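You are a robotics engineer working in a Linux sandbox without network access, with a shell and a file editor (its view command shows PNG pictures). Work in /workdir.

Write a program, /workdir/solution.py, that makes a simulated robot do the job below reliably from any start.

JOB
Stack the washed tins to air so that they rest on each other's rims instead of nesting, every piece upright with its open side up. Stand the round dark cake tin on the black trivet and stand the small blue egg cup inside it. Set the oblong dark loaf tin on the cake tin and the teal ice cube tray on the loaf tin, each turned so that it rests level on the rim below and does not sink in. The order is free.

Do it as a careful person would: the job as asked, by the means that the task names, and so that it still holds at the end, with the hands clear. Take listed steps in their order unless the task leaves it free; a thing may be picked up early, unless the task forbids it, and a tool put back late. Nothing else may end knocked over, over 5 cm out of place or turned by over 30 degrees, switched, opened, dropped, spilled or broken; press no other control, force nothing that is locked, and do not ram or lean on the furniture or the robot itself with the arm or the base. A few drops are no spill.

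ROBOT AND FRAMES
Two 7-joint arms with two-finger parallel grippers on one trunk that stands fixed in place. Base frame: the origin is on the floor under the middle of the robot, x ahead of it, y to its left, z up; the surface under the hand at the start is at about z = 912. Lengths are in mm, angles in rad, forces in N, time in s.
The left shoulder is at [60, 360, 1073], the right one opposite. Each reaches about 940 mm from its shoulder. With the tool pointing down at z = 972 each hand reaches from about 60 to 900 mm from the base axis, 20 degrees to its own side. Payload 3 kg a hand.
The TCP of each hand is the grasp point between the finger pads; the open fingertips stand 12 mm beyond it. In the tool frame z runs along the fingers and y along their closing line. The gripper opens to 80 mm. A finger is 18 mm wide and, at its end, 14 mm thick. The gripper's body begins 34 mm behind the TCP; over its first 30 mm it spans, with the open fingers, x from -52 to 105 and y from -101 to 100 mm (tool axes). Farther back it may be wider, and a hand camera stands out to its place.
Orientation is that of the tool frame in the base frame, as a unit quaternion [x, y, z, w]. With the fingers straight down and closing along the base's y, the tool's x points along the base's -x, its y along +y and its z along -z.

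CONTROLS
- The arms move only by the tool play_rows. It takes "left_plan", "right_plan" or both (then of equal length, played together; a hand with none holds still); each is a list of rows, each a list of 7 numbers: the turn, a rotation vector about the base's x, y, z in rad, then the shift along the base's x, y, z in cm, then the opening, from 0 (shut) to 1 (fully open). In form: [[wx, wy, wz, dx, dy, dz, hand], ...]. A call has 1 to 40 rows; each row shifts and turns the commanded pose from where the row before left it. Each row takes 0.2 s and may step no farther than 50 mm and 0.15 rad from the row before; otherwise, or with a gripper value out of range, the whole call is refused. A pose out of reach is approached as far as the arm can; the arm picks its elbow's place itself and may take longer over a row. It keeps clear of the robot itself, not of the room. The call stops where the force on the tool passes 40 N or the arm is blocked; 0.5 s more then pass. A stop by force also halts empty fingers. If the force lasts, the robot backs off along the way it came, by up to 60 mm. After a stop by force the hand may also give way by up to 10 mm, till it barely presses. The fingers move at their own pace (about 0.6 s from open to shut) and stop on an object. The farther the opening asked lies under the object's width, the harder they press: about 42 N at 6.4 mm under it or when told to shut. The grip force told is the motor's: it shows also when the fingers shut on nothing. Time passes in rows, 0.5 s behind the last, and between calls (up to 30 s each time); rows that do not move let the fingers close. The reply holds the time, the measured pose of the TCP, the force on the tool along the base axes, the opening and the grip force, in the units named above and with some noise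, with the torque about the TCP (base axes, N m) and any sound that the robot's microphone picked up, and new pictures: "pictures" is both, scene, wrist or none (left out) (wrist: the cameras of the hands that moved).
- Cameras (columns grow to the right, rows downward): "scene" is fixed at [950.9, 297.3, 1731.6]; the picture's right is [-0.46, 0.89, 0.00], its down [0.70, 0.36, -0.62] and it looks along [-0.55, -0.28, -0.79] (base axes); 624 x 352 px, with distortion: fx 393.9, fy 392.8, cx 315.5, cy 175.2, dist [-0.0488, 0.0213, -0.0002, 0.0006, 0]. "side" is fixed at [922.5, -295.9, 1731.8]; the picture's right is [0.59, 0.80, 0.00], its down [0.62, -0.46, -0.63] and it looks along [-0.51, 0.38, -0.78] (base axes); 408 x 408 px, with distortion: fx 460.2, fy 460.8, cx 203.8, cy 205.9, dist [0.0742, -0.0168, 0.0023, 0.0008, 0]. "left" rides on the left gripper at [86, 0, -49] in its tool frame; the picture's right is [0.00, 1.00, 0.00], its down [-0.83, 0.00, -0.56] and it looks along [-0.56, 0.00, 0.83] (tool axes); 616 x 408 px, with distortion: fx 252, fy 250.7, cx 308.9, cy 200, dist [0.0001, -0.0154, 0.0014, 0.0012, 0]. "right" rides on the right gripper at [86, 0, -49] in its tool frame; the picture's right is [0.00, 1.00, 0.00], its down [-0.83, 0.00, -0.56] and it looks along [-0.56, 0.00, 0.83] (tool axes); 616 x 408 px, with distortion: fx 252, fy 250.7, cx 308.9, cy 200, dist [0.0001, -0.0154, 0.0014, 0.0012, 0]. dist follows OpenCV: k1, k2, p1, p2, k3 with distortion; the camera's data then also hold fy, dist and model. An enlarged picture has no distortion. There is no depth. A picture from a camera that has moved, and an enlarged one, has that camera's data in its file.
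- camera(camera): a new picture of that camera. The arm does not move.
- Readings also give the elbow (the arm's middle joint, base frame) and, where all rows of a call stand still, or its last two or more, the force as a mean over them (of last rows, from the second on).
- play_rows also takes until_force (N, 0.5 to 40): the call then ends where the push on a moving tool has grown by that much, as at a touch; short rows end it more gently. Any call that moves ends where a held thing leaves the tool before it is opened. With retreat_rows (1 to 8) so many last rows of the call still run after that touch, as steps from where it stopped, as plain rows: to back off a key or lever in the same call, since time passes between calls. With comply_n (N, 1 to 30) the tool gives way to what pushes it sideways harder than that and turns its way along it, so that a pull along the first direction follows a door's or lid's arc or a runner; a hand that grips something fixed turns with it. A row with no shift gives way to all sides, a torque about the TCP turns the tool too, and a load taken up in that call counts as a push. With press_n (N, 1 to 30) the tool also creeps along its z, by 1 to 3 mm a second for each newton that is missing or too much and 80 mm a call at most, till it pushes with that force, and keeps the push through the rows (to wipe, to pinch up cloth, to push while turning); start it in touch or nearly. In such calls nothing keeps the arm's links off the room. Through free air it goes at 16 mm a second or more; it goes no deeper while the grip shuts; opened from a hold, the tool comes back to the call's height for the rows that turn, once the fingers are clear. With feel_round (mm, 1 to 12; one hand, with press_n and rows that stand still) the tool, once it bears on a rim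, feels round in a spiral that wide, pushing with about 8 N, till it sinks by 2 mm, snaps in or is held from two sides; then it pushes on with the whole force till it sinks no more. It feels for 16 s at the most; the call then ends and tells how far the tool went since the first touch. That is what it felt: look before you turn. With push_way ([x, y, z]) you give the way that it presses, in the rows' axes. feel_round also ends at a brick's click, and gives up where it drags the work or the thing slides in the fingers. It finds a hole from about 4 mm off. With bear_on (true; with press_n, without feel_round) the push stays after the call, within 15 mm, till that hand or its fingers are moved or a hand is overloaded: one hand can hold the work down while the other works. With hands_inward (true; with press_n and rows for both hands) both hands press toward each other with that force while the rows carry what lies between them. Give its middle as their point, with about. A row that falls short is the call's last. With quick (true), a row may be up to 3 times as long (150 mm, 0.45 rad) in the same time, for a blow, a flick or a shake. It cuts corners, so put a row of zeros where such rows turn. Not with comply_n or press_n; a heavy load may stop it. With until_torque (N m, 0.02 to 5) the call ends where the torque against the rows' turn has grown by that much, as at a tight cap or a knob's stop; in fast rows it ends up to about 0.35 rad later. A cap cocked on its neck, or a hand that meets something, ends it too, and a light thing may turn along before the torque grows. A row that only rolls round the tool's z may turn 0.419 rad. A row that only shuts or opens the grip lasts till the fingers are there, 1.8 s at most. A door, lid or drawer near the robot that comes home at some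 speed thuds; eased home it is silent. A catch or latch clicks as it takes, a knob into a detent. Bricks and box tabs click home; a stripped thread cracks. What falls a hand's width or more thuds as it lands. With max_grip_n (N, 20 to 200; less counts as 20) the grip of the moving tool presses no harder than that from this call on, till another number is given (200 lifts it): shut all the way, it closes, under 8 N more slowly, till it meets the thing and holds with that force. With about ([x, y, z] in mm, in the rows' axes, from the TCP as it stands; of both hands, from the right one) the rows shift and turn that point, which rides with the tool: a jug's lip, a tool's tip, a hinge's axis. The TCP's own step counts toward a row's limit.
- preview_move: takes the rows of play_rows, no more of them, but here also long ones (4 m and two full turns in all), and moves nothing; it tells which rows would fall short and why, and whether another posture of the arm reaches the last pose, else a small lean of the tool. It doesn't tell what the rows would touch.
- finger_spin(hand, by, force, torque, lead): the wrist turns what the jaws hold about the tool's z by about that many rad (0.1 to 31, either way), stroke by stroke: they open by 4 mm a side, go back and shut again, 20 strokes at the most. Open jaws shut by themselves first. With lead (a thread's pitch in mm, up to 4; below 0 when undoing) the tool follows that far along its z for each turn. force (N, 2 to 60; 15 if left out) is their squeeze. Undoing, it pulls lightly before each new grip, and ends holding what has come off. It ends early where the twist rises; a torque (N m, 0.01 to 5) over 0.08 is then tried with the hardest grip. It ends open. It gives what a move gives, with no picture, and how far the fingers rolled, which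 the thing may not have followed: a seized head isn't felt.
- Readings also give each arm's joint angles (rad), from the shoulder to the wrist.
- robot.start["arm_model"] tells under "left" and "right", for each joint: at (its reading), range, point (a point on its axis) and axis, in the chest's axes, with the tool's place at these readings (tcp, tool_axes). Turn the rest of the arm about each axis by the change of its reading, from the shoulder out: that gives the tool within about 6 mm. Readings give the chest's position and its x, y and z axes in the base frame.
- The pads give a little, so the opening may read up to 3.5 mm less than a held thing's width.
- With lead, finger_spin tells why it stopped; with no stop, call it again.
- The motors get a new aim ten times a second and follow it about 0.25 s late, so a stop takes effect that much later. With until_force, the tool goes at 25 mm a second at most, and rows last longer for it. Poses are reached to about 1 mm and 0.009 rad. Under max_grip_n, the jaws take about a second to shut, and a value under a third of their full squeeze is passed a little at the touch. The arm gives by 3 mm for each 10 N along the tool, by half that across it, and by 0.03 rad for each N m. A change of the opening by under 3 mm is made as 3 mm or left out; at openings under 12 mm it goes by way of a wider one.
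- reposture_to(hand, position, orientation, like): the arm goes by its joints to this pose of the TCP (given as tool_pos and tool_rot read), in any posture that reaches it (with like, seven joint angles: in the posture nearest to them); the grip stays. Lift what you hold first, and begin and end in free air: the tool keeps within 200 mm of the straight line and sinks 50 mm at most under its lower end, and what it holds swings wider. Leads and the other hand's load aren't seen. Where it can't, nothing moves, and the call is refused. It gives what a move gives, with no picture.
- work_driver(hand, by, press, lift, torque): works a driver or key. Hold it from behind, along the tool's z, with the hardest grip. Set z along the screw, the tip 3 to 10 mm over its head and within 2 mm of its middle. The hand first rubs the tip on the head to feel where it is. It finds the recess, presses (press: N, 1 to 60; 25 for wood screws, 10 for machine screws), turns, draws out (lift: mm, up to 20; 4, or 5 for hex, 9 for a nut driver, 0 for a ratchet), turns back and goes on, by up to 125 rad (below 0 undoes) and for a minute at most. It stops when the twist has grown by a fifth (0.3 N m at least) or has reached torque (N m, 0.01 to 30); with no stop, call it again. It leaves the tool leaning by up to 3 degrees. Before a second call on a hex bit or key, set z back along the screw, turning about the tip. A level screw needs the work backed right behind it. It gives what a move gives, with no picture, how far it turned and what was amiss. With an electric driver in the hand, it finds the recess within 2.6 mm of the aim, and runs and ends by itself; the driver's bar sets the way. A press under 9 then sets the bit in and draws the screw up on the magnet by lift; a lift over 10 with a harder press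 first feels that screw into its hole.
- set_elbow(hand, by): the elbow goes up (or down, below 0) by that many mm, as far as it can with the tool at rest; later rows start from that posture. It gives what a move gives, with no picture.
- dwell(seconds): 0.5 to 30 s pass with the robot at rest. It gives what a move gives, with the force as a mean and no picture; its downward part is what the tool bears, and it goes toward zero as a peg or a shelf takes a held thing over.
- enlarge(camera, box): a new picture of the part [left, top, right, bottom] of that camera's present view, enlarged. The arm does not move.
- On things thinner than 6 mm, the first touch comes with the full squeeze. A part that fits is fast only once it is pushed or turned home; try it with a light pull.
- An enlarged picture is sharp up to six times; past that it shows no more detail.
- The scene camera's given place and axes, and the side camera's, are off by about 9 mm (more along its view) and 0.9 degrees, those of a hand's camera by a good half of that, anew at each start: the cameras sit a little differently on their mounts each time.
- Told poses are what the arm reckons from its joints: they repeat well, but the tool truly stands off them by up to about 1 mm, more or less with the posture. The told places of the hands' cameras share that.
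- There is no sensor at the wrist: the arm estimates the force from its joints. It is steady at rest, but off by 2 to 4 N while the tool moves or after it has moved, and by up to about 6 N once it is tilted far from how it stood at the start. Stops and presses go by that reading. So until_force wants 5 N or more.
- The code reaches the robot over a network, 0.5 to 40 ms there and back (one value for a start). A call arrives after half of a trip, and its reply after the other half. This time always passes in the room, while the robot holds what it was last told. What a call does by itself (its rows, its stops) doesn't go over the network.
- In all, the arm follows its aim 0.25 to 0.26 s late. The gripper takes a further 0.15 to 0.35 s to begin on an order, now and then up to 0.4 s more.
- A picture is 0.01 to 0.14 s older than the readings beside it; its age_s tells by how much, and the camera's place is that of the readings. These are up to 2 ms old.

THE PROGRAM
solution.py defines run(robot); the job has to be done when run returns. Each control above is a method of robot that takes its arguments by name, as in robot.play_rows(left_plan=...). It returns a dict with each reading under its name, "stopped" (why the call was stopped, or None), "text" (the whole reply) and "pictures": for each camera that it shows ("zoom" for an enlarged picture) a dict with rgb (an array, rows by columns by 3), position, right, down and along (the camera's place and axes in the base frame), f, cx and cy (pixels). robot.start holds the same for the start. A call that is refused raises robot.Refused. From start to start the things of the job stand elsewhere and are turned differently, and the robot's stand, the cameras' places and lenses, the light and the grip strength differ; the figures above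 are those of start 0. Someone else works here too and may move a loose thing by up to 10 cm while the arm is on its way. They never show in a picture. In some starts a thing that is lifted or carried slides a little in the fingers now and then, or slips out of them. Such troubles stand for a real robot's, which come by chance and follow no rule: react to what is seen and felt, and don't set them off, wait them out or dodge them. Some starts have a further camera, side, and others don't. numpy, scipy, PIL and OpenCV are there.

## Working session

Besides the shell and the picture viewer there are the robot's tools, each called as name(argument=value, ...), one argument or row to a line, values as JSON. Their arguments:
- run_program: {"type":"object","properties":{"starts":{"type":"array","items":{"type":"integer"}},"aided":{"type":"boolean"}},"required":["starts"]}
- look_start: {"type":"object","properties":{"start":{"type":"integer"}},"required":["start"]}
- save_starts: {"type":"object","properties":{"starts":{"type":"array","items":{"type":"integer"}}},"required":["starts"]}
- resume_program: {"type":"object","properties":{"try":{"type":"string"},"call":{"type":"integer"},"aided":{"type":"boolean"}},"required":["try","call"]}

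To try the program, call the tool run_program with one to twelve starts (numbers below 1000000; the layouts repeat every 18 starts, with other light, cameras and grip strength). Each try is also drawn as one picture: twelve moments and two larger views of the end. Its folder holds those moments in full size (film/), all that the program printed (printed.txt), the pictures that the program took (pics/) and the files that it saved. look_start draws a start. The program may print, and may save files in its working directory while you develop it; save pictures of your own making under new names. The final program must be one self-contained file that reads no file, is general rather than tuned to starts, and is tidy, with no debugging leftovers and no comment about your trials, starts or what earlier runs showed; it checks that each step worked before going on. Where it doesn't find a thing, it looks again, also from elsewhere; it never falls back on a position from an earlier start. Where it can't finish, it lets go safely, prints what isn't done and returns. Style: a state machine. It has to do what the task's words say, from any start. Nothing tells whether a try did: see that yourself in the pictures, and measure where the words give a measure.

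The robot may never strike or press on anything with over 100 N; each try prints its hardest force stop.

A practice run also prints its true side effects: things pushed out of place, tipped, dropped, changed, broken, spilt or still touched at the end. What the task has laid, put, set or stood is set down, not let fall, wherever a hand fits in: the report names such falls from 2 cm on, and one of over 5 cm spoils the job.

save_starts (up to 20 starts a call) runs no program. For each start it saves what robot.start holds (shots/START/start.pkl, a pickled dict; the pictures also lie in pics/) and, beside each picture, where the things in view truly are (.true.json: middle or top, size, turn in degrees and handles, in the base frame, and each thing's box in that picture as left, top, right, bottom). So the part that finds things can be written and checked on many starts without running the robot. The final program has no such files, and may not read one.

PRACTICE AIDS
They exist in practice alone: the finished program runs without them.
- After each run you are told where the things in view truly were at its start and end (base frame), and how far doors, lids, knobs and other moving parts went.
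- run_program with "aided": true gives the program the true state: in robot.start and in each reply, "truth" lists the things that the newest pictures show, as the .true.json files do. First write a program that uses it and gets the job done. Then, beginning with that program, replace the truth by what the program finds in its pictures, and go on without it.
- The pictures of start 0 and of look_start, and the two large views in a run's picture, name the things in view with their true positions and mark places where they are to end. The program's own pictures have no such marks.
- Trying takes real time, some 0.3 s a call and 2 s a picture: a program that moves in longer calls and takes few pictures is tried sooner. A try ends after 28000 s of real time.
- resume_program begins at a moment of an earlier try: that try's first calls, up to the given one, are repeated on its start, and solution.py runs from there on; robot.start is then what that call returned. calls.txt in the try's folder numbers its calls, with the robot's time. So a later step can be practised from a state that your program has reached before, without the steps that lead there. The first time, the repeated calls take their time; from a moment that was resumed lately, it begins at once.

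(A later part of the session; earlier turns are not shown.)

```bash
cd /workdir && cat src/a_geom.py
```

```text
"""Stack washed tins to air: cake tin on the trivet, egg cup inside, loaf tin and ice cube tray crosswise on top.

Poses are 4 x 4 matrices in the base frame (mm). A thing's frame has its origin in the middle of its foot,
x along its length and z up.
"""
import math
from collections import Counter, namedtuple
from enum import Enum

import cv2
import numpy as np
from scipy import fft, ndimage, optimize
from scipy.spatial.transform import Rotation

TRIVET, CAKE, CUP, LOAF, TRAY = "trivet", "cake tin", "egg cup", "loaf tin", "ice cube tray"
THINGS = (TRIVET, CAKE, CUP, LOAF, TRAY)
BELOW = {CAKE: TRIVET, CUP: CAKE, LOAF: CAKE, TRAY: LOAF}
HEIGHT = {TRIVET: 18.0, CAKE: 75.0, CUP: 62.0, LOAF: 70.0, TRAY: 32.0}
SPAN = {TRIVET: 92.0, CAKE: 113.0, CUP: 41.0, LOAF: 144.0, TRAY: 145.0}
TIN_FLOOR = 4.0
TRAY_PITCH = 35.8
CUP_PROFILE = ((0, 21.0), (3, 21.0), (7, 15.5), (12, 11.5), (25, 11.0), (28, 16.0), (35, 21.5), (62, 24.5))  # z, radius
CUP_LYING = 1.51  # tilt of the egg cup on its side
CUP_MIDDLE_LYING = 23.0
LOAF_LYING = 1.32  # tilt of the loaf tin on a long side
LOAF_HEEL, LOAF_LIP = np.array([0.0, -47.0, 0.0]), np.array([0.0, 65.0, 69.0])
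TABLE = 912.0
WITHIN_REACH = (260.0, 920.0, -660.0, 660.0)
HANDS = ("left", "right")
SIDE = {"left": 1.0, "right": -1.0}
OTHER = {"left": "right", "right": "left"}
UP = np.array([0.0, 0.0, 1.0])


# ---------------------------------------------------------------- poses

def frame(position=(0, 0, 0), rotation=None):
    pose = np.eye(4)
    pose[:3, 3] = position
    if rotation is not None:
        pose[:3, :3] = rotation
    return pose


def turn(x=0.0, y=0.0, z=0.0):
    return cv2.Rodrigues(np.array([x, y, z], float))[0]


def turn_vector(rotation):
    return Rotation.from_matrix(rotation).as_rotvec()


def upright(position, yaw=0.0):
    return frame(position, turn(z=yaw))


def lying(middle, heading, tilt=CUP_LYING):
    """The egg cup's pose when it has toppled toward `heading`; its -x is then up."""
    return frame(middle, turn(z=heading) @ turn(y=tilt)) @ frame(-UP * HEIGHT[CUP] / 2)


def keeled(pose, tilt=LOAF_LYING):
    """The loaf tin's pose when it has rolled from `pose` over its heel, which raises the opposite lip."""
    return pose @ frame(LOAF_HEEL, turn(x=tilt)) @ frame(-LOAF_HEEL)


def pointing_down(yaw=0.0, pitch=0.0, roll=0.0):
    """Tool axes. At yaw 0 the camera is on the robot's side; a positive pitch lowers the camera's side."""
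    return turn(z=yaw) @ np.diag([-1.0, 1.0, -1.0]) @ turn(y=-pitch) @ turn(x=roll)


def shifted(pose, shift):
    return frame(pose[:3, 3] + shift, pose[:3, :3])


def inverse(pose):
    return frame(-pose[:3, :3].T @ pose[:3, 3], pose[:3, :3].T)


def apply(pose, points):
    return np.asarray(points, float) @ pose[:3, :3].T + pose[:3, 3]


def wrap(angle, period=2 * math.pi):
    return (angle + period / 2) % period - period / 2


def yaw_of(pose):
    return math.atan2(pose[1, 0], pose[0, 0])


def tilt_of(pose):
    return math.acos(np.clip(pose[2, 2], -1, 1))


def toppled(pose):
    return tilt_of(pose) > 0.6


def apart(a, b):
    """Level distance between two poses."""
    return float(np.linalg.norm(a[:2, 3] - b[:2, 3]))


def same_pose(a, b, shift, angle):
    swing = turn_vector(a[:3, :3] @ b[:3, :3].T)
    return np.linalg.norm(a[:3, 3] - b[:3, 3]) < shift and np.linalg.norm(swing) < angle


def turned_like(name, pose, model):
    """Of the poses that the thing's symmetry makes equal to `pose`, the one turned most like `model`."""
    angle = turn_vector(pose[:3, :3].T @ model[:3, :3])[2]
    return pose @ frame(rotation=turn(z=angle if name in (CAKE, CUP) else angle - wrap(angle, math.pi)))


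def around(pose, reach):
    """A square of the table as (x from, x to, y from, y to)."""
    x, y = pose[:2, 3]
    return x - reach, x + reach, y - reach, y + reach


# ---------------------------------------------------------------- shapes

def circle(radius, z, step):
    """Points of a level circle and its outward normals."""
    angles = np.linspace(0, 2 * math.pi, max(12, int(2 * math.pi * radius / step)), endpoint=False)
    normals = np.c_[np.cos(angles), np.sin(angles), 0 * angles]
    return normals * radius + z * UP, normals


def segment(start, end, normal, step):
    start, end = np.array(start, float), np.array(end, float)
    count = max(1, round(np.linalg.norm(end - start) / step))
    along = (np.arange(count)[:, None] + 0.5) / count
    return start + along * (end - start), np.tile(np.array(normal, float), (count, 1))


def oblong(half_x, half_y, corner, z, step, middle=(0, 0)):
    """Points of the straight sides of a level rounded rectangle and their outward normals."""
    a, b = half_x - corner, half_y - corner
    sides = [segment((-a, s * half_y, z), (a, s * half_y, z), (0, s, 0), step) for s in (-1, 1)]
    sides += [segment((s * half_x, -b, z), (s * half_x, b, z), (s, 0, 0), step) for s in (-1, 1)]
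    return np.vstack([p for p, _ in sides]) + (*middle, 0), np.vstack([n for _, n in sides])


SKIN = {name: np.vstack([points for points, _ in rings]) for name, rings in {
    CAKE: [circle(102, 0, 20), circle(60, 0, 30), circle(102, 37, 20), circle(106, 74, 20)],
    CUP: [circle(21, 0, 10), circle(23, 32, 10), circle(25, 62, 10)],
    LOAF: [oblong(105, 47, 0, 0, 15), oblong(60, 20, 0, 0, 30), oblong(111, 52, 0, 35, 15),
           oblong(125, 65, 0, 68, 15)],
    TRAY: [oblong(123, 42, 0, 0, 15), oblong(80, 15, 0, 0, 30), oblong(135, 53, 0, 31, 15)],
}.items()}


def distance_to(name, pose, points):
    """Rough distance from points to the body of a thing; below zero inside it."""
    x, y, z = apply(inverse(pose), points).T
    top = HEIGHT[name]
    if name in (LOAF, TRAY):
        rise = np.clip(z / top, 0, 1)
        half_x, half_y = (105 + 13 * rise, 47 + 10 * rise) if name == LOAF else (123 + 12 * rise, 42 + 11 * rise)
        dx, dy = np.abs(x) - half_x, np.abs(y) - half_y
        out = np.hypot(np.maximum(dx, 0), np.maximum(dy, 0)) + np.minimum(np.maximum(dx, dy), 0)
    else:
        out = np.hypot(x, y) - {TRIVET: 90.0, CAKE: 99.0, CUP: 25.0}[name]

    def slab(side, low, high):
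        over = np.maximum(z - high, low - z)
        return np.hypot(np.maximum(side, 0), np.maximum(over, 0)) + np.minimum(np.maximum(side, over), 0)

    if name not in (CAKE, LOAF):
        return slab(out, 0, top)
    lip = 6.0 if name == CAKE else 8.0
    return np.minimum.reduce([slab(np.abs(out + 1.5) - 1.5, 0, top), slab(out, 0, TIN_FLOOR),
                              slab(np.abs(out - lip / 2) - lip / 2, top - 4, top)])


def grid(xs, ys, zs):
    return np.stack(np.meshgrid(xs, ys, zs), -1).reshape(-1, 3).astype(float)


PALM = np.vstack([grid(np.linspace(-33, 33, 4), np.linspace(-101, 101, 13), (-34, -64, -94)),
                  grid((-52, 52, 70, 88, 105), np.linspace(-45, 45, 5), (-34, -64)),
                  circle(62, -130, 25)[0], circle(85, -165, 25)[0], circle(62, -230, 40)[0]])


def fingers(opening):
    """Points on the outside of both fingers in the tool frame."""
    outline = np.array([(0, 12), (14, 12), (14, 1), (14, -9), (21, -18), (28, -28)], float)
    return np.array([(x, s * (opening / 2 + y), z) for y, z in outline for x in (-9, 9) for s in (-1, 1)])


# ---------------------------------------------------------------- reach

MAX_STRETCH = 715.0
EASY_STRETCH = 695.0
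CAMERA = np.array([86.0, 0.0, -49.0])
FINGERTIP = np.array([0.0, 0.0, 12.0])


def shoulder(hand):
    return np.array([60.0, 360.0 * SIDE[hand], 1073.0])


def stretch(hand, tool):
    """Distance from the shoulder to the wrist for this tool pose."""
    way = tool[:3, 3] - 207.0 * tool[:3, 2] - shoulder(hand)
    along = way @ tool[:3, 2]
    return math.hypot(np.linalg.norm(way - along * tool[:3, 2]) - 88.0, along)


def bearing(hand, tool):
    way = tool[:3, 3] - 207.0 * tool[:3, 2] - shoulder(hand)
    return math.atan2(way[1], way[0])


def twist(hand, tool):
    """How far the last joint is turned from the middle of its range."""
    yaw = math.atan2(-tool[1, 0] - tool[0, 1], tool[1, 1] - tool[0, 0])
    return wrap(yaw - bearing(hand, tool) + SIDE[hand] * math.pi / 4)


def strain(hand, tool):
    """Cost of a tool pose for the arm; infinite out of reach."""
    length, angle = stretch(hand, tool), abs(twist(hand, tool))
    if length > MAX_STRETCH or length < 250 or angle > 2.6:
        return math.inf
    across = -SIDE[hand] * tool[1, 3]
    outward = (turn(z=-bearing(hand, tool)) @ tool[:3, 2])[0]
    wrist_height = tool[2, 3] - 207.0 * tool[2, 2] - 88.0 * outward - TABLE
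    excesses = ((length - 660) / 30, (length - EASY_STRETCH) / 5, (320 - length) / 70, (angle - 1.5) / 0.8,
                (across - 60) / 130, (130 - wrist_height) / 20)
    return sum(max(0.0, excess) ** 2 for excess in excesses)


def drawn_in(hand, tool):
    """The tool pose, drawn level toward the shoulder as far as the arm's length demands."""
    way = (shoulder(hand) - tool[:3, 3]) * (1, 1, 0)
    poses = [shifted(tool, way * part) for part in np.arange(0, 0.5, 0.01)]
    return next((pose for pose in poses if stretch(hand, pose) < EASY_STRETCH), tool)


def vantage(point, away, rise):
    """The tool pose whose camera looks at a point from `away` (x, y) and `rise` off, past the fingers."""
    rotation = pointing_down(math.atan2(-away[1], -away[0]), math.atan2(math.hypot(*away), rise) - 0.42)
    return frame(point + (*away, rise) - rotation @ CAMERA, rotation)


def glide(hand, start, end, about=(0, 0, 0), step=40.0, swing=0.13):
    """Tool poses from start (left out) to end. The tool point `about` goes straight,
    and the tool turns the way round that the last joint allows."""
    yaw = twist(hand, end) + bearing(hand, end) - twist(hand, start) - bearing(hand, start)
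    rest = turn_vector(start[:3, :3].T @ turn(z=-yaw) @ end[:3, :3])
    first, last = apply(start, about), apply(end, about)
    angle = abs(yaw) + np.linalg.norm(rest)
    length = np.linalg.norm(last - first) + angle * np.linalg.norm(about)
    count = max(1, math.ceil(max(length / step, angle / swing)))
    poses = []
    for part in np.arange(1, count + 1) / count:
        rotation = turn(z=part * yaw) @ start[:3, :3] @ turn(*part * rest)
        poses.append(frame(first + part * (last - first) - rotation @ about, rotation))
    return poses
```

```bash
cd /workdir && cat src/b_vision.py
```

```text
# ---------------------------------------------------------------- how the things look

Edges = namedtuple("Edges", "points normals signs facing")


def edge(curve, sign, facing=(-1.0, 1.0)):
    """A curve as pictures show it. sign is +1 where they brighten outward; facing bounds the cosine
    between its outward normal and the way to the camera."""
    points, normals = curve
    return Edges(points, normals, np.full(len(points), float(sign)), np.tile(facing, (len(points), 1)))


def joined(*edges):
    return Edges(*map(np.concatenate, zip(*edges)))


def trivet_bars():
    for middle in np.arange(-3, 4) * 20.0:
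        half = math.sqrt(80 ** 2 - (abs(middle) + 4) ** 2) - 6
        for side in (-1, 1):
            y = middle + side * 4.0
            yield edge(segment((-half, y, 17), (half, y, 17), (0, side, 0), 16), -1)


EDGES = {
    TRIVET: joined(edge(circle(89.5, 16.3, 10), -0.7), edge(circle(80.6, 17.2, 10), 1), *trivet_bars()),
    CAKE: joined(edge(circle(105.0, 73.5, 6), -0.5), edge(circle(96.8, 72.0, 6), 0.8, (-1, 0.05)),
                 edge(circle(100.4, 74.8, 6), 0.8, (0.05, 1))),
    CUP: joined(edge(circle(23.8, 61.8, 4), -1), edge(circle(21.0, 1.5, 4), 1, (0.2, 1))),
    LOAF: joined(edge(oblong(125.2, 65.2, 12, 68.5, 7), -0.7), edge(oblong(116.6, 56.7, 6, 69.3, 7), 0.9)),
    TRAY: joined(edge(oblong(135.3, 52.8, 10, 31.4, 10), -1),
                 *[edge(oblong(14.0, 18.8, 3, 31.6, 13, (row * TRAY_PITCH, side * 22.5)), 1)
                   for row in range(-3, 4) for side in (-1, 1)]),
}
EDGE_CONTRAST = 0.022
EDGE_WEIGHT = 0.5


def ramp(value, low, high):
    return np.clip((value - low) / (high - low), 0, 1)


def disc(radius):
    return cv2.getStructuringElement(cv2.MORPH_ELLIPSE, (2 * radius + 1, 2 * radius + 1))


class View:
    """One picture of a hand's camera. `mounts` holds the cameras' corrections and is shared by all views."""

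    def __init__(self, hand, picture, mounts, tools, openings):
        self.hand, self.mounts, self.tools, self.openings = hand, mounts, tools, openings
        self.told = frame(picture["position"], np.c_[picture["right"], picture["down"], picture["along"]])
        self.focal = np.array([picture["f"], picture.get("fy", picture["f"])])
        self.middle = np.array([picture["cx"], picture["cy"]])
        self.dist = np.array(picture.get("dist", np.zeros(5)), float)
        rgb = np.asarray(picture["rgb"], np.float32)
        self.light = cv2.GaussianBlur(np.log(rgb.mean(2) + 12), (0, 0), 0.7)
        red, green, blue = cv2.split(np.log(cv2.GaussianBlur(rgb, (0, 0), 1.0) + 12))
        plain = (np.abs(green - red) < 0.16) & (np.abs(blue - green) < 0.16)
        greener, bluer = (part - (np.median(part[plain]) if plain.any() else 0) for part in (green - red, blue - green))
        self.teal = np.float32(ramp(greener, 0.15, 0.3) * ramp(greener - 2 * bluer, 0.0, 0.15))
        self.blue = np.float32(ramp(bluer, 0.1, 0.22) * ramp(greener, -0.05, 0.02))
        self.shade = {name: self.light - 1.5 * (blue - red) if name == CUP else self.light for name in THINGS}
        self.free = self.unhidden()

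    @property
    def pose(self):
        return self.told @ self.mounts.get(self.hand, np.eye(4))

    def project(self, points, pose=None):
        """Pixels of base-frame points; far outside the picture for points that the lens cannot take in."""
        x, y, z = np.moveaxis(apply(inverse(self.pose if pose is None else pose), points), -1, 0)
        ahead = z > 0.45 * np.hypot(x, y) + 5
        z = np.where(ahead, z, np.inf)
        x, y = x / z, y / z
        k1, k2, p1, p2, k3 = self.dist
        r2 = x * x + y * y
        radial = 1 + r2 * (k1 + r2 * (k2 + r2 * k3))
        u = x * radial + 2 * p1 * x * y + p2 * (r2 + 2 * x * x)
        v = y * radial + 2 * p2 * x * y + p1 * (r2 + 2 * y * y)
        return np.where(ahead[..., None], np.stack([u, v], -1) * self.focal + self.middle, -1e3)

    def unhidden(self):
        """1 where the picture is not covered by the robot's hands."""
        free = np.ones(self.light.shape, np.float32)
        for hand in HANDS:
            solids = [grid((-10, 10), side * (self.openings[hand] / 2 + np.array(across)), along) for side in (-1, 1)
                      for across, along in (((0, 14), (12, -9)), ((8, 20), (-8, -18)), ((12, 30), (-17, -36)))]
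            if hand != self.hand:
                solids += [grid((-28, 28), (-101, 101), (-36, -95)), grid((65, 108), (-22, 22), (-30, -75)),
                           np.vstack([circle(48, z, 25)[0] for z in (-90, -280)])]
            mask = np.ones_like(free)
            for solid in solids:
                pixels = self.project(apply(self.tools[hand], solid))
                pixels = pixels[pixels[:, 0] > -999]
                if len(pixels) > 2:
                    cv2.fillConvexPoly(mask, cv2.convexHull(np.int32(pixels)), 0.0)
            free *= cv2.erode(mask, disc((9 if hand == self.hand else 3) * (1 if self.mounts else 2)))
        free[:3], free[-3:], free[:, :3], free[:, -3:] = 0, 0, 0, 0
        return free

    @staticmethod
    def sample(image, pixels, border=cv2.BORDER_CONSTANT):
        flat = np.asarray(pixels, np.float32).reshape(-1, 2)
        padded = np.vstack([flat, np.zeros((1024 - len(flat) % 1024, 2), np.float32)]).reshape(-1, 1024, 2)
        values = cv2.remap(image, padded, None, cv2.INTER_LINEAR, borderMode=border)
        return values.ravel()[:len(flat)].reshape(np.shape(pixels)[:-1])

    def ways_from(self, points):
        way = self.pose[:3, 3] - points
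        return way / np.linalg.norm(way, axis=-1, keepdims=True)

    def sees(self, points, others):
        """Which points are in the picture, and not hidden by a hand or by the other things (name: pose)."""
        seen = self.sample(self.free, self.project(points)) > 0.99
        way = self.ways_from(points)
        for name, pose in others.items():
            offset = apply(pose, UP * HEIGHT[name] / 2) - points
            nearest = (offset * way).sum(1)
            spare = SPAN[name] ** 2 - (offset ** 2).sum(1) + nearest ** 2
            close = np.nonzero(seen & (spare > 0))[0]
            if len(close):
                steps = np.maximum(nearest[close, None] + np.sqrt(spare[close, None]) * np.linspace(-1, 1, 56), 5.0)
                trail = points[close, None] + way[close, None] * steps[..., None]
                seen[close] = distance_to(name, pose, trail.reshape(-1, 3)).reshape(steps.shape).min(1) > 1.5
        return seen

    def seen_edges(self, name, pose, others):
        edges = EDGES[name]
        points = apply(pose, edges.points)
        way = self.ways_from(points)
        facing = (way * (edges.normals @ pose[:3, :3].T)).sum(1)
        seen = (facing >= edges.facing[:, 0]) & (facing < edges.facing[:, 1]) & (way @ pose[:3, 2] > 0.2)
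        if seen.any():
            seen[seen] = self.sees(points[seen], others)
        return seen

    def match(self, name, pose, seen, width):
        """Looks across each seen edge point for the picture's edge, which may lie about `width` mm off."""
        points, normals, signs, _ = (part[seen] for part in EDGES[name])
        placed, outward = apply(pose, points), normals @ pose[:3, :3].T
        pixels = self.project(placed)
        along = self.project(placed + np.cross(pose[:3, 2], outward)) - pixels
        along /= np.linalg.norm(along, axis=1, keepdims=True) + 1e-9
        across = along[:, ::-1] * (1, -1)
        across *= np.sign(((self.project(placed + outward) - pixels) * across).sum(1, keepdims=True) + 1e-9)
        scale = self.focal[0] / np.linalg.norm(placed - self.pose[:3, 3], axis=1)
        pace = np.clip(0.7 * scale, 1.0, 2.2)
        leeway = np.maximum(width * scale, 1.0)
        steps = np.arange(-1, 1.001, 1 / math.ceil(5 * (leeway / pace).max() + 4))
        offsets = steps * (len(steps) - 1) / 4 * pace[:, None]
        patch = (pixels[:, None, None] + across[:, None, None] * offsets[..., None, None]
                 + (along * pace[:, None])[:, None, None] * np.linspace(-3, 3, 5)[:, None])
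        profile = self.sample(self.shade[name], patch, cv2.BORDER_REPLICATE).mean(2)
        slope = profile[:, 2:] - profile[:, :-2]
        left, size, right = np.abs(slope[:, :-2]), np.abs(slope[:, 1:-1]), np.abs(slope[:, 2:])
        peak = (size > left) & (size >= right)
        place = offsets[:, 2:-2] + peak * pace[:, None] * 0.25 * (right - left) / np.maximum(
            2 * size - left - right, 1e-6)
        trust = peak * size ** 2 / (size ** 2 + EDGE_CONTRAST ** 2) * np.exp(-0.5 * (place / leeway[:, None]) ** 2)
        trust *= np.where(slope[:, 1:-1] * signs[:, None] < 0, 1 - np.abs(signs[:, None]), 1.0)
        best = np.arange(len(points)), (trust * size ** 0.5).argmax(1)
        return Match(self, name, points, pixels + across * place[best][:, None], across, trust[best], scale)


Match = namedtuple("Match", "view name points pixels across trust scale")
Sighting = namedtuple("Sighting", "pose support share")
UNSEEN = Sighting(None, 0.0, 0.0)


def misfit(match, pose, camera=None):
    """How far the edge points of a thing at `pose` lie from where they were seen, in units of their error."""
    pixels = match.view.project(apply(pose, match.points), camera)
    return ((pixels - match.pixels) * match.across).sum(1) / np.hypot(1.5, 1.8 * match.scale)


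# ---------------------------------------------------------------- fitting poses to pictures

RESTING = np.array([30.0, 30.0, 0.7, 0.002, 0.002, 0.2])
LOOSE = np.array([10.0, 10.0, 8.0, 0.08, 0.08, 0.08])
LEANING = np.array([12.0, 12.0, 10.0, 0.16, 0.16, 0.08])
IN_HAND = {CAKE: np.array([7.0, 1.5, 10.0, 0.07, 0.06, 0.08]), LOAF: np.array([5.0, 1.5, 10.0, 0.09, 0.06, 0.03]),
           TRAY: np.array([4.0, 1.5, 6.0, 0.02, 0.05, 0.02]), CUP: np.array([4.0, 1.5, 6.0, 0.025, 0.04, 0.01])}
MOUNT_ERROR = np.array([3.5, 3.5, 7.0, 0.007, 0.007, 0.007])
PRIOR = 0.006
CELL = 2.5


def nudge(change):
    return frame(change[:3], turn(*change[3:]))


def top_of(name, pose):
    return upright(apply(pose, UP * HEIGHT[name]), yaw_of(pose))


def gradients(function, point):
    """The value of a function of six unknowns and its derivatives."""
    value = function(point)
    return value, np.stack([(function(point + step) - value) / 0.01 for step in np.eye(6) * 0.01], 1)


def judge(name, pose, views, others):
    """How well the pictures bear a pose out (support, 0 to 1), and how many outlines' worth they show of it."""
    matches = [view.match(name, pose, seen, 1.6) for view in views
               if (seen := view.seen_edges(name, pose, others)).any()]
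    if not matches:
        return Sighting(pose, 0.0, 0.0)
    trust = np.concatenate([match.trust for match in matches])
    sharpness = np.concatenate([np.minimum(match.scale, 0.8) ** 2 for match in matches])
    share = len(trust) / (np.diff(EDGES[name].facing) / 2).sum()
    return Sighting(pose, float(np.average(trust, weights=sharpness)) * share / (share + 0.05), share)


def settle(name, pose, views, others, spread=RESTING, axes=None, guess=None):
    """Draws a pose onto the edges near it. `spread` is how far it may shift and turn along and about `axes`;
    `guess` is a first guess of that change, in units of the spread."""
    axes = top_of(name, pose) if axes is None else axes
    local = inverse(axes) @ pose

    def placed(unknowns):
        return axes @ nudge(unknowns * spread) @ local

    state = np.zeros(6) if guess is None else guess
    seen = [(view, mask) for view in views if (mask := view.seen_edges(name, placed(state), others)).any()]
    for width in (3.5, 2.5, 1.8, 1.3, 1.3) if guess is None else (2.0, 1.5, 1.3):
        normal, pull = np.eye(6), -state
        for view, mask in seen:
            match = view.match(name, placed(state), mask, width)
            value, slopes = gradients(lambda u: misfit(match, placed(u)), state)
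            weighted = slopes.T * match.trust * EDGE_WEIGHT
            normal, pull = normal + weighted @ slopes, pull - weighted @ value
        state = state + np.linalg.solve(normal, pull)
    return judge(name, placed(state), views, others)


def roam(name, pose, views, others, spread, axes=None, count=1500):
    """Searches at random round a pose for the one whose outline the pictures show best, and settles it."""
    axes = top_of(name, pose) if axes is None else axes
    local = inverse(axes) @ pose
    edges, chance = EDGES[name], np.random.default_rng(0)
    probes = []
    for view in views:
        seen = np.nonzero(view.seen_edges(name, pose, others))[0]
        seen = chance.permutation(seen)[:90]
        if len(seen):
            probes.append((view, apply(local, edges.points[seen]), edges.normals[seen] @ local[:3, :3].T,
                           edges.signs[seen]))
    if not probes:
        return Sighting(pose, 0.0, 0.0)

    def scores(states, reach):
        changes = states * spread
        rotations = axes[:3, :3] @ Rotation.from_rotvec(changes[:, 3:]).as_matrix()
        origins = apply(axes, changes[:, :3])[:, None]
        total = 0.0
        for view, points, normals, signs in probes:
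            inner, outer = (view.project((points + side * reach * normals) @ rotations.transpose(0, 2, 1) + origins)
                            for side in (-1, 1))
            rise = view.sample(view.shade[name], outer) - view.sample(view.shade[name], inner)
            shown = view.sample(view.free, outer) * view.sample(view.free, inner)
            total = total + (np.tanh(rise / 0.12) * shown) @ signs
        return total / sum(np.abs(probe[3]).sum() for probe in probes) - PRIOR * (states ** 2).sum(1)

    states = np.vstack([np.zeros(6), chance.normal(size=(count, 6)) * chance.uniform(0.3, 1.2, (count, 1))])
    fine = np.minimum(np.array([4, 4, 4, 0.04, 0.04, 0.04]) / spread, 0.6)
    for reach, size in ((3.6, 1.5), (3.6, 1.0), (3.2, 0.8), (2.6, 0.5), (2.0, 0.35), (1.6, 0.2)):
        best = states[np.argsort(-scores(states, reach))[:count // 40]]
        states = np.vstack([best, np.repeat(best, 14, 0) + chance.normal(size=(len(best) * 14, 6)) * fine * size])
    guesses = [np.zeros(6)]
    for state in states[np.argsort(-scores(states, 1.6))]:
        if len(guesses) < 5 and all(np.linalg.norm((state - guess) / fine) > 1.2 for guess in guesses):
            guesses.append(state)

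    def merit(sighting):
        change = inverse(axes) @ sighting.pose @ inverse(local)
        return sighting.support - PRIOR * ((np.r_[change[:3, 3], turn_vector(change[:3, :3])] / spread) ** 2).sum()

    return max((settle(name, pose, views, others, spread, axes, guess) for guess in guesses), key=merit)


def stencils(name, shape):
    """(yaw, spectra) of the outline's gradient at each turn that looks different."""
    edges = EDGES[name]
    weights = edges.signs * np.diff(edges.facing)[:, 0] * (edges.points[:, 2] > HEIGHT[name] - 5)
    weights = weights / np.abs(weights).sum()
    for yaw in np.radians([0.0] if name in (CAKE, CUP) else np.arange(0, 180, 3.0)):
        cells = -np.rint(edges.points @ turn(z=yaw).T / CELL).astype(int)
        layers = np.zeros((2, *shape), np.float32)
        for layer, part in zip(layers, (edges.normals @ turn(z=yaw).T).T):
            np.add.at(layer, (cells[:, 0], cells[:, 1]), weights * part)
        yield yaw, fft.rfft2(layers)


def scan(name, views, foot, area, slack=0, count=3):
    """The likeliest upright poses with the foot at this height within area (x from, x to, y from, y to).
    Each view may be off by `slack` cells."""
    margin = math.ceil(SPAN[name] / CELL)
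    shape = [fft.next_fast_len(int((high - low) / CELL) + 2 * margin + 1) for low, high in (area[:2], area[2:])]
    xs, ys = (low + CELL * (np.arange(size) - margin) for low, size in zip(area[::2], shape))
    plane = np.stack(np.meshgrid(xs, ys, [foot + HEIGHT[name] - 1], indexing="ij"), -1)[:, :, 0]
    fields, cover = [], np.full(shape, 0.6, np.float32)
    for view in views:
        pixels = view.project(plane)
        weight = np.float32(view.sample(view.free, pixels) * ramp(view.ways_from(plane)[..., 2], 0.3, 0.55))
        if weight.sum() < 50:
            continue
        blur = np.clip(0.3 * CELL * view.focal[0] / (view.pose[2, 3] - plane[0, 0, 2]), 0.4, 3.0)
        light = view.sample(cv2.GaussianBlur(view.shade[name], (0, 0), blur), pixels, cv2.BORDER_REPLICATE)
        slope = np.array(np.gradient(light))
        cover += cv2.blur(weight, (int(1.4 * margin),) * 2)
        if name in (TRAY, CUP):
            tint = view.sample(view.teal if name == TRAY else view.blue, pixels)
            weight = weight * cv2.dilate(tint, disc(2 if name == TRAY else 16))
        limit = 0.15 if name == CUP else 0.04
        fields.append(fft.rfft2(slope * weight / np.sqrt((slope ** 2).sum(0) + limit ** 2)))
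    if not fields:
        return []
    if not slack:
        fields = [sum(fields)]
    best, yaws = np.zeros(shape, np.float32), np.zeros(shape)
    for yaw, stencil in stencils(name, shape):
        score = sum(cv2.dilate(fft.irfft2((field * stencil).sum(0), shape), disc(slack)) for field in fields) / cover
        score = cv2.blur(score, (2 * slack + 1,) * 2)
        yaws[score > best] = yaw
        best = np.maximum(best, score)
    best[(xs < area[0]) | (xs > area[1])] = 0
    best[:, (ys < area[2]) | (ys > area[3])] = 0
    poses = []
    for _ in range(count):
        i, j = np.unravel_index(best.argmax(), shape)
        if best[i, j] > 0:
            poses.append(upright((xs[i], ys[j], foot), yaws[i, j]))
        best[max(i - 4, 0):i + 5, max(j - 4, 0):j + 5] = 0
    return poses


def calibrate(views, poses, mounts):
    """Fits the cameras' mounts and the poses of the resting things together. Changes `poses` and `mounts`."""
    def without(name):
        return {other: pose for other, pose in poses.items() if other != name}

    alone = {}
    for view in views:
        for name, pose in poses.items():
            if view.seen_edges(name, pose, without(name)).mean() > 0.25:
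                sighting = roam(name, pose, [view], without(name), np.array([6, 6, 5, 0.004, 0.004, 0.02]), count=400)
                if sighting.support > 0.45:
                    alone[view, name] = sighting.pose, view.seen_edges(name, sighting.pose, without(name))
    slots = {key: slice(6 * k, 6 * k + 6) for k, key in enumerate((*HANDS, *poses))}
    state, first = np.zeros(6 * len(slots)), dict(poses)

    def placed(name, unknowns):
        axes = top_of(name, first[name])
        return axes @ nudge(unknowns * RESTING) @ inverse(axes) @ first[name]

    matches = [view.match(name, pose, seen, 1.5) for (view, name), (pose, seen) in alone.items()]
    for tolerance, width in ((8, 0), (2, 0), (1, 0), (0.6, 0), (1, 2.5), (1, 1.8), (1, 1.3), (1, 1.3)):
        if width:
            matches = [view.match(name, poses[name], seen, width) for (view, name), (_, seen) in alone.items()]
        normal, pull = np.eye(len(state)), -state
        for match in matches:
            hand, thing = slots[match.view.hand], slots[match.name]
            slopes = np.zeros((len(match.points), len(state)))
            value, slopes[:, thing] = gradients(lambda u: misfit(match, placed(match.name, u)), state[thing])
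            _, slopes[:, hand] = gradients(
                lambda u: misfit(match, poses[match.name], match.view.told @ nudge(u * MOUNT_ERROR)), state[hand])
            weighted = slopes.T * match.trust / (1 + (value / tolerance) ** 2)
            normal, pull = normal + weighted @ slopes, pull - weighted @ value
        state = state + np.linalg.solve(normal, pull)
        mounts.update({hand: nudge(state[slots[hand]] * MOUNT_ERROR) for hand in HANDS})
        poses.update({name: placed(name, state[slots[name]]) for name in first})
    for view in views:
        view.free = view.unhidden()


def evidence(sighting):
    return sighting.share * (sighting.support - 0.35)


def sure(sighting, support=0.52):
    return sighting.support > support and sighting.share > 0.15


def locate(name, views, others, foot, area):
    """The best sighting of a thing standing upright with its foot at this height."""
    sightings = [settle(name, pose, views, others) for pose in scan(name, views, foot, area, 1, 4)]
    return max(sightings, key=evidence, default=UNSEEN)


def locate_leaning(name, views, others, foot, area):
    """The best sighting of a thing that has come to rest aslant, with its foot near this height."""
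    poses = scan(name, views, foot, area, 3, 2)
    return max((roam(name, pose, views, others, LEANING) for pose in poses), key=evidence, default=UNSEEN)


CUP_RINGS = np.array([circle(1.0, 0, 0.3)[0] * radius + z * UP for z, radius in CUP_PROFILE])


def bluest(views, area, height):
    """The place at this height where the views agree best on a blue patch of the egg cup's size."""
    xs, ys = np.arange(*area[:2], 4.0), np.arange(*area[2:], 4.0)
    places = grid(xs, ys, height).reshape(len(ys), len(xs), 3)
    blue = sum(view.sample(view.blue * view.free, view.project(places)) for view in views)
    shown = sum(view.sample(view.free, view.project(places)) for view in views)
    agreed = (blue / (shown + 0.3)) ** 2
    score = ndimage.gaussian_filter(agreed, 3) - 1.5 * ndimage.gaussian_filter(agreed, 10)
    return places.reshape(-1, 3)[score.argmax()]


class Silhouettes:
    """The blue that the views show on the level plane round a place, to fit a fallen egg cup to.
    A state is the cup's (x, y, heading, z, tilt), its middle counted from that place."""
    CELL = 1.5

    def __init__(self, views, others, place):
        offsets = np.arange(-48, 49) * self.CELL
        plane = place + grid(offsets, offsets, 0.0)
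        self.place, self.corner, self.layers = place, plane[0], []
        for view in views:
            seen = view.sees(plane, others) & (view.ways_from(plane)[:, 2] > 0.35)
            blue = view.sample(view.blue, view.project(plane))
            self.layers.append((view.pose[:3, 3], *np.float32([blue, seen]).reshape(2, len(offsets), -1)))

    def compare(self, state):
        """The support is the square of the overlap between the cup's silhouette and the blue."""
        x, y, heading, z, tilt = state
        pose = lying(self.place + (x, y, z), heading, tilt)
        rings, both, either, share = apply(pose, CUP_RINGS), 0.0, 1.0, 0.0
        for eye, blue, seen in self.layers:
            cast = eye + (rings - eye) * (self.place[2] - eye[2]) / (rings[..., 2:] - eye[2])
            corners = np.int32(np.clip((cast - self.corner)[..., :2] / self.CELL, -500, 500) * 16)
            shape = np.zeros_like(seen)
            for pair in zip(corners, corners[1:]):
                cv2.fillConvexPoly(shape, cv2.convexHull(np.vstack(pair)), 1.0, shift=4)
            if (eye - rings[-1, 0]) @ pose[:3, 2] > 0:
                cv2.fillConvexPoly(shape, corners[-1], 0.0, shift=4)
            both += (np.minimum(shape, blue) * seen).sum()
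            either += (np.maximum(shape, blue) * seen).sum()
            share += (shape * seen).sum() / (shape.sum() + 1)
        return Sighting(pose, float(both / either) ** 2, float(share))

    def fit(self, guesses, free):
        """The best sighting near the guessed states, of which the first `free` numbers may change."""
        def loss(head, tail):
            return -self.compare((*head, *tail)).support

        steps = np.vstack([np.zeros(free), np.diag([7, 7, 0.25, 6, 0.2][:free])])
        found = []
        for guess in sorted(guesses, key=lambda state: loss(state, ()))[:4]:
            head = optimize.minimize(loss, guess[:free], (guess[free:],), "Nelder-Mead",
                                     options={"initial_simplex": guess[:free] + steps, "maxfev": 40 * free}).x
            found.append(self.compare((*head, *guess[free:])))
        return max(found, key=lambda sighting: sighting.support)


def locate_fallen_cup(views, others, foot, area):
    """The egg cup lying flat on a floor at this height, unless another attitude fits plainly better."""
    silhouettes = Silhouettes(views, others, bluest(views, area, foot + CUP_MIDDLE_LYING))
    headings = np.arange(0, 6.2, 0.39)
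    flat = silhouettes.fit([(0, 0, heading, 0, CUP_LYING) for heading in headings], 3)
    free = silhouettes.fit([(0, 0, heading, 8, tilt) for heading in headings for tilt in (0.1, 1.0, 1.9)], 5)
    return free if free.support > flat.support + 0.11 else flat


def settle_fallen_cup(pose, views, others):
    silhouettes = Silhouettes(views, others, apply(pose, UP * HEIGHT[CUP] / 2))
    return silhouettes.fit([(0, 0, math.atan2(pose[1, 2], pose[0, 2]), 0, tilt_of(pose))], 3)


RELIEF_CELL = 4.0
RELIEF_GRID = np.stack(np.meshgrid(np.arange(250, 1050, RELIEF_CELL), np.arange(-660, 660, RELIEF_CELL), [0.0],
                                   indexing="ij"), -1)[:, :, 0]


def relief(views, poses):
    """Heights of whatever else stands about, from the edges on which the views agree; zero where nothing does."""
    best = np.zeros(RELIEF_GRID.shape[:2], np.float32)
    heights = np.zeros_like(best)
    soft = [cv2.GaussianBlur(view.light, (0, 0), 1.0) for view in views]
    for z in np.arange(TABLE, TABLE + 220, 7):
        total, squares, count = 0.0, 0.0, 0.0
        for view, light in zip(views, soft):
            pixels = view.project(RELIEF_GRID + UP * z)
            shown = np.float32(view.sample(view.free, pixels) > 0.99)
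            slope = np.array(np.gradient(view.sample(light, pixels, cv2.BORDER_REPLICATE)))
            slope *= shown / np.sqrt((slope ** 2).sum(0) + 0.06 ** 2)
            total, squares, count = total + slope, squares + (slope ** 2).sum(0), count + shown
        pairs = cv2.blur(np.maximum(count * (count - 1), 20), (5, 5))
        agreement = cv2.blur((total ** 2).sum(0) - squares, (5, 5)) / pairs
        heights[agreement > best] = z
        best = np.maximum(best, agreement)
    solid = (best > 0.2) & (heights > TABLE + 25)
    for name, pose in poses.items():
        level = RELIEF_GRID.reshape(-1, 3) + UP * (pose[2, 3] + 2)
        solid &= distance_to(name, pose, level).reshape(solid.shape) > 35
    heights = ndimage.minimum_filter(heights * solid, 3)
    radius = RELIEF_CELL * np.hypot(*np.mgrid[-8:9, -8:9])
    return ndimage.grey_dilation(heights, structure=-2.5 * np.maximum(radius - 10, 0))
```

```bash
cd /workdir && cat src/c_plan.py src/d_arms.py
```

```text
# ---------------------------------------------------------------- grasps and plans

Pinch = namedtuple("Pinch", "opening release least most")  # finger gaps: before, after, and while it holds
Grasp = namedtuple("Grasp", "tool pinch cost")
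Plan = namedtuple("Plan", "hand grasp goal cost")

HOVER = 50.0
CLEARANCE = 38.0
SAG = 20.0
RELAY_COST = 8.0
PINCH = {CAKE: Pinch(40.0, 30.0, 1.2, 12.0), LOAF: Pinch(38.0, 32.0, 1.2, 12.0), TRAY: Pinch(27.0, 24.0, 2.0, 12.0),
         CUP: Pinch(80.0, 68.0, 36.0, 54.0)}


def grasps_of(name):
    """Tool poses in the thing's frame. Tins are pinched deep on a wall, so that the lip lies over the pads."""
    found = []

    def add(position, rotation, cost):
        found.append(Grasp(frame(position, rotation), PINCH[name], cost))

    for flip in (0.0, math.pi):
        if name == CAKE:
            for angle in np.radians(np.arange(0, 360, 15)):
                add(turn(z=angle) @ (0, 96.5, 52), pointing_down(angle + flip), 0.0)
        elif name == LOAF:
            for angle, out, lean, cost in ((0, 52.0, 0.14, 0.0), (1, 112.5, 0.17, 3.0),
                                           (2, 52.0, 0.14, 0.0), (3, 112.5, 0.17, 3.0)):
                wall = turn(z=angle * math.pi / 2)
                add(wall @ (0, out, 48), wall @ turn(x=-lean) @ pointing_down(flip), cost)
        elif name == TRAY:
            for row in range(-2, 3):
                for pitch in (0.0, -0.15):
                    add((row * TRAY_PITCH, 0, 22), pointing_down(flip, pitch), 1.2 * row ** 2 - 8 * pitch)
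        else:
            for angle in np.radians(np.arange(0, 180, 15)):
                for pitch, z, cost in ((0.0, 47, 0.0), (-0.17, 49, 0.85), (-0.28, 50, 1.4), (-0.6, 50, 6.0)):
                    add((0, 0, z), pointing_down(angle + flip, pitch), cost)
    return found


def righting_grasps():
    """Leaning grasps on the bowl of the fallen egg cup, with which it can be stood up."""
    return [Grasp(frame((0, 0, 47), pointing_down(flip, pitch)), PINCH[CUP]._replace(opening=opening), cost)
            for flip, pitch in ((math.pi, -1.13), (math.pi, -1.05), (math.pi, -1.2), (0.0, 0.68))
            for opening, cost in ((76.0, 0.0), (64.0, 1.0))]


def freeing_grasps():
    """Grasps on the fallen egg cup from straight above: on the bowl, on the stem and from end to end."""
    bowl, stem, ends = Pinch(66.0, 66.0, 36.0, 54.0), Pinch(40.0, 40.0, 15.0, 34.0), Pinch(78.0, 78.0, 54.0, 68.0)
    ways = ((0, 45, 0, bowl, 0.0), (19, 45, 0, bowl, 6.0), (0, 19, 0, stem, 1.0), (12, 31, 1, ends, 3.0),
            (22, 31, 1, ends, 5.0))
    above = pointing_down(0.0, CUP_LYING)
    return [Grasp(frame((-rise, 0, z), above @ turn(z=flip + across * math.pi / 2)), pinch, cost)
            for rise, z, across, pinch, cost in ways for flip in (0.0, math.pi)]


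def backed_off(tool, distance):
    return shifted(tool, -distance * tool[:3, 2])


def at_height(pose, height):
    return shifted(pose, UP * (height - pose[2, 3]))


def poised(name, goal):
    """The pose from which a thing is lowered to the goal; the egg cup has the cake tin's wall to clear."""
    wall = HEIGHT[CAKE] - TIN_FLOOR - 6 if name == CUP and goal[2, 3] > TABLE + 10 else 0.0
    return shifted(goal, UP * (wall + CLEARANCE))


def crowding(gap, wanted=14.0, least=2.0):
    """Cost of passing a thing at this distance."""
    return math.inf if gap < least else 6.0 * (max(0.0, wanted - gap) / wanted) ** 2


def cheapest(*plans):
    return min(filter(None, plans), key=lambda plan: plan.cost, default=None)


class Room:
    """Where the things of the job are believed to be, and what else stands about."""

    def __init__(self):
        self.poses = {}
        self.homes = {}
        self.relief = np.zeros(RELIEF_GRID.shape[:2])

    def without(self, name):
        return {other: pose for other, pose in self.poses.items() if other != name}

    def seat(self, name):
        """Where the middle of the thing's foot belongs."""
        return self.poses[BELOW[name]][:3, 3] + UP * (TIN_FLOOR if name == CUP else HEIGHT[BELOW[name]])

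    def gap(self, points, name):
        """Distance from points to the things other than the named one."""
        return min(distance_to(other, pose, points).min() for other, pose in self.without(name).items())

    def clutter(self, points):
        """Cost of bringing these points near whatever else stands about."""
        cells = np.rint((points - RELIEF_GRID[0, 0])[:, :2] / RELIEF_CELL).astype(int)
        rows, columns = np.clip(cells, 0, np.array(self.relief.shape) - 1).T
        return max(0.0, (self.relief[rows, columns] + 10 - points[:, 2]).max()) / 6

    def hand_cost(self, hand, tool, opening, name, pose):
        """Cost of having the hand at `tool` while it is about to take, or to let go of, the thing at `pose`.
        A tin is best held on the side that hides least of it from the other hand's camera."""
        palm = apply(tool, PALM)
        points = np.vstack([palm, apply(tool, fingers(opening))])
        gap = min(self.gap(points, name), distance_to(name, pose, palm).min() + 4, points[:, 2].min() - TABLE + 6)
        cost = crowding(gap) + self.clutter(points)
        if name in (CAKE, LOAF):
            x, y = (tool[:2, 3] - pose[:2, 3]) / apart(tool, pose)
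            cost += 1.5 * max(0.0, -SIDE[hand] * y) + 1.5 * max(0.0, x - 0.3)
        return cost

    def carry_path(self, hand, name, tool, hold, goal, step=25.0):
        """Tool poses that take the lifted thing clear of what is in the way to over the goal, as three legs:
        up, across and down; and their cost."""
        start, grasp = tool @ hold, inverse(hold)
        swing = start[:3, :3] @ goal[:3, :3].T
        yaw = math.atan2(swing[1, 0] - swing[0, 1], swing[0, 0] + swing[1, 1])
        level = frame(start[:3, 3], turn(z=yaw) @ goal[:3, :3]) if toppled(start) == toppled(goal) else start
        body = np.vstack([apply(hold, SKIN[name]), apply(hold, SKIN[name] - UP * SAG), PALM, fingers(10)])
        end = poised(name, goal)
        away = (start[:3, 3] - goal[:3, 3]) * (1, 1, 0)
        away /= max(np.linalg.norm(away), 1e-6)
        least = min(2.0, self.gap(apply(tool, body), name) - 1)
        best = [], math.inf
        for extra in (0.0, 25.0, 60.0, 100.0):
            height = max(start[2, 3], end[2, 3]) + extra
            for dodge, angle in ((0, 0), (35, 0), (35, 0.9), (35, -0.9), (70, 0), (70, 2.0), (70, -2.0)):
                high = at_height(shifted(level, dodge * turn(z=angle) @ away), height)
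                corners = tool, drawn_in(hand, high @ grasp), at_height(end, height) @ grasp, end @ grasp
                legs = [glide(hand, *ends, hold[:3, 3], step, 0.09) for ends in zip(corners, corners[1:])]
                path = sum(legs, [])
                cost = 0.03 * extra + 0.01 * dodge + 0.3 * max(strain(hand, pose) for pose in path)
                if cost < best[1]:
                    points = np.vstack([apply(pose, body) for pose in path])
                    cost += crowding(self.gap(points, name), least=least) + self.clutter(points)
                    if cost < best[1]:
                        best = legs, cost
        return best

    def plan(self, name, start, grasps, goals, shunned=()):
        """The best hand, grasp and goal for moving a thing to one of the (pose, cost) goals, or None."""
        options = []
        for hand in HANDS:
            for grasp in grasps:
                tool = start @ grasp.tool
                take = grasp.cost + strain(hand, tool) + 0.5 * strain(hand, backed_off(tool, HOVER))
                take += self.hand_cost(hand, tool, grasp.pinch.opening, name, start)
                take += 0.002 * abs(tool[1, 3] - shoulder(hand)[1])
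                take += sum(3.0 for side, tried in shunned if side == hand and same_pose(tried, tool, 25, 0.4))
                if take == math.inf or tool[2, 2] > -0.6:
                    continue
                for goal, cost in goals:
                    there = goal @ grasp.tool
                    cost += 0.5 * strain(hand, there) + strain(hand, poised(name, goal) @ grasp.tool)
                    cost += take + 0.3 * abs(twist(hand, there) - twist(hand, tool))
                    options.append(Plan(hand, grasp, goal, cost))
        shortlist = []
        for hand, grasp, goal, cost in sorted(options, key=lambda option: option.cost)[:800]:
            there = goal @ grasp.tool
            cost += self.hand_cost(hand, there, grasp.pinch.release, name, goal)
            shortlist.append(Plan(hand, grasp, goal, cost))
        best = Plan(None, None, None, math.inf)
        for rank, (hand, grasp, goal, cost) in enumerate(sorted(shortlist, key=lambda option: option.cost)[:80]):
            if cost >= best.cost - 0.5 or (rank >= 20 and best.hand):
                break
            lifted = shifted(start @ grasp.tool, UP * CLEARANCE)
            cost += self.carry_path(hand, name, lifted, inverse(grasp.tool), goal, 45.0)[1]
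            if cost < best.cost:
                best = Plan(hand, grasp, goal, cost)
        return best if best.hand else None

    def goals(self, name):
        """Where the thing belongs, as (pose, cost) choices."""
        seat = self.seat(name)
        if name == TRAY:
            return [(upright(seat, yaw_of(self.poses[LOAF]) + across + skew), 3.0 * abs(skew))
                    for across in (-math.pi / 2, math.pi / 2) for skew in (0.0, -0.25, 0.25)]
        yaws = yaw_of(self.poses[name]) + np.radians(np.arange(0, 360, 15))
        if name == CUP:
            shifts = [size * turn(z=angle) @ (-1, 0, 0) for size in (15, 32, 48) for angle in (-0.6, 0.6)]
            return [(upright(seat + shift, yaw), np.linalg.norm(shift) / 30) for shift in shifts for yaw in yaws[::2]]
        if name == LOAF:
            return [(upright(seat, yaw), self.hindrance(upright(seat, yaw))) for yaw in yaws]
        return [(upright(seat, yaw), 0.0) for yaw in yaws]

    def stacking(self, name, start, shunned=()):
        return self.plan(name, start, grasps_of(name), self.goals(name), shunned)

    def relay(self, name, shunned):
        """A plan to move a thing to a vacated place from which it is easier to stack. Its cost covers both moves."""
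        start, stops = self.poses[name], []
        for home, swing in ((name, 0.0), (CAKE, 0.0), (CAKE, math.pi / 2)):
            stop = upright((*self.homes[home][:2, 3], TABLE), yaw_of(self.homes[name]) + swing)
            body = apply(stop, SKIN[name])
            cost = RELAY_COST + crowding(self.gap(body, name), wanted=25.0, least=8.0) + self.clutter(body)
            if cost < math.inf and apart(stop, start) > 25 and (onward := self.stacking(name, stop)):
                stops.append((stop, cost + onward.cost))
        return self.plan(name, start, grasps_of(name), stops, shunned)

    def spots(self):
        """Free places for the egg cup, as (position, cost): on the table, since things stood there or on both sides."""
        cup, cake, trivet = (at_height(self.homes[name], TABLE)[:3, 3] for name in (CUP, CAKE, TRIVET))
        places = [start + part * (end - start) for start, end in ((cup, trivet), (cake, cup), (cake, trivet))
                  for part in (0.0, 0.12, 0.24)]
        rings = [circle(30, 25, 15)[0] + place for place in places]
        return [(place, crowding(self.gap(ring, CUP), wanted=60.0, least=15.0) + self.clutter(ring))
                for place, ring in zip(places, rings)]

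    def rescue(self, shunned):
        """A plan to stand the fallen egg cup up or, if it lies awkwardly for that, to lay it where it does not."""
        def awkward(pose):
            tool, pinch, _ = righting_grasps()[0]
            return min(strain(hand, pose @ tool) + self.hand_cost(hand, pose @ tool, pinch.opening, CUP, pose)
                       for hand in HANDS)

        spots = [(place, yaw, cost) for place, cost in self.spots() if cost < math.inf
                 for yaw in np.radians(np.arange(0, 360, 20))]
        standing = [(upright(place, yaw), cost) for place, yaw, cost in spots]
        flat = [(pose := lying(place + UP * CUP_MIDDLE_LYING, yaw), 10 + cost + awkward(pose))
                for place, yaw, cost in spots]
        return cheapest(self.plan(CUP, self.poses[CUP], righting_grasps(), standing, shunned),
                        self.plan(CUP, self.poses[CUP], freeing_grasps(), flat, shunned))

    def rolling(self, hand, tool, yaw):
        """Where to stand up the loaf tin whose raised lip is at the tool, the tool poses for it, and their cost.
        The tin is first drawn back as far as there is room, since it rolls forward by its own width."""
        here = upright(tool[:3, 3] - apply(keeled(upright((0, 0, 0), yaw)), LOAF_LIP), yaw)
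        options = []
        for back in range(0, 161, 20):
            stand = at_height(here @ frame((0, -back, 0)), TABLE)
            poses = [keeled(stand, tilt) for tilt in np.linspace(LOAF_LYING, 0.2, 8)]
            arc = [frame(apply(pose, LOAF_LIP) - UP * 1.5 * k, tool[:3, :3]) for k, pose in enumerate(poses)]
            body = np.vstack([apply(pose, SKIN[LOAF]) for pose in (*poses, stand)])
            cost = apart(stand, self.homes[LOAF]) / 40 + max(strain(hand, pose) for pose in arc)
            options.append((stand, arc, cost + crowding(self.gap(body, LOAF), least=-math.inf) + self.clutter(body)))
        return min(options, key=lambda option: option[2])

    def hindrance(self, loaf):
        """How awkward a loaf tin at this pose makes it to lift the tray and to lay it across."""
        rib = frame((0, 0, HEIGHT[LOAF] + 22 + CLEARANCE))
        ends = [loaf @ rib @ frame((0, y, 0)) for y in (-TRAY_PITCH, TRAY_PITCH)]
        cost = min(strain(hand, frame(end[:3, 3], pointing_down())) for hand in HANDS for end in ends)
        column = apply(self.poses[TRAY], SKIN[TRAY])
        column[:, 2] = loaf[2, 3] + HEIGHT[LOAF] - 2
        return min(cost + min(crowding(distance_to(LOAF, loaf, column).min(), wanted=30.0), 4.0) / 2, 5.0)


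# ---------------------------------------------------------------- the arms

class Arms:
    """Moves the hands along lists of tool poses, takes their pictures and keeps the newest readings."""

    def __init__(self, robot):
        self.robot = robot
        self.readings = dict(robot.start)
        self.opening = {hand: 80.0 for hand in HANDS}
        self.mounts = {}

    def note(self, reply):
        self.readings.update(reply)
        return reply

    def tool(self, hand):
        rotation = Rotation.from_quat(self.readings[hand + "_tool_rot"]).as_matrix()
        return frame(self.readings[hand + "_tool_pos"], rotation)

    def width(self, hand):
        return float(self.readings[hand + "_gripper_width"])

    def rows(self, hand, path, count):
        rows, before = [], self.tool(hand)
        for pose in path + path[-1:] * (count - len(path)):
            swing = turn_vector(pose[:3, :3] @ before[:3, :3].T)
            shift = (pose[:3, 3] - before[:3, 3]) / 10
            rows.append([*map(float, swing), *map(float, shift), self.opening[hand] / 80.0])
            before = pose
        return rows

    def follow(self, paths, **options):
        """Plays a path for one hand or both. Returns whether they arrived."""
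        count = max(map(len, paths.values()))
        plans = {hand + "_plan": self.rows(hand, path, count) for hand, path in paths.items()}
        for first in range(0, count, 40):
            part = {key: rows[first:first + 40] for key, rows in plans.items()}
            if self.note(self.robot.play_rows(pictures="none", **part, **options))["stopped"]:
                break
        return all(same_pose(self.tool(hand), path[-1], 4.0, 0.05) for hand, path in paths.items())

    def route(self, hand, *poses, step=40.0):
        path = [self.tool(hand)]
        for pose in poses:
            path += glide(hand, path[-1], pose, step=step)
        return path[1:]

    def lead(self, hand, path, **options):
        """Plays a path for the hand that has the right of way: the other one withdraws if it is in the way."""
        if self.follow({hand: path}, **options):
            return True
        if "other arm" not in self.readings["text"]:
            return False
        self.withdraw(OTHER[hand])
        reached = int(np.argmin([np.linalg.norm(apply(pose, PALM) - apply(self.tool(hand), PALM)) for pose in path]))
        return self.follow({hand: self.route(hand, path[reached]) + path[reached + 1:]}, **options)

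    def go(self, hand, *poses, step=40.0, **options):
        return self.lead(hand, self.route(hand, *poses, step=step), **options)

    def withdraw(self, hand):
        self.follow({hand: self.route(hand, frame((440, 500 * SIDE[hand], 1270), pointing_down()))})

    def grip(self, hand, opening):
        self.opening[hand] = opening
        self.follow({hand: [self.tool(hand)] * 2})

    def look(self, *hands):
        views = []
        for hand in hands:
            picture = self.note(self.robot.camera(camera=hand))["pictures"][hand]
            tools, widths = ({side: read(side) for side in HANDS} for read in (self.tool, self.width))
            views.append(View(hand, picture, self.mounts, tools, widths))
        return views
```

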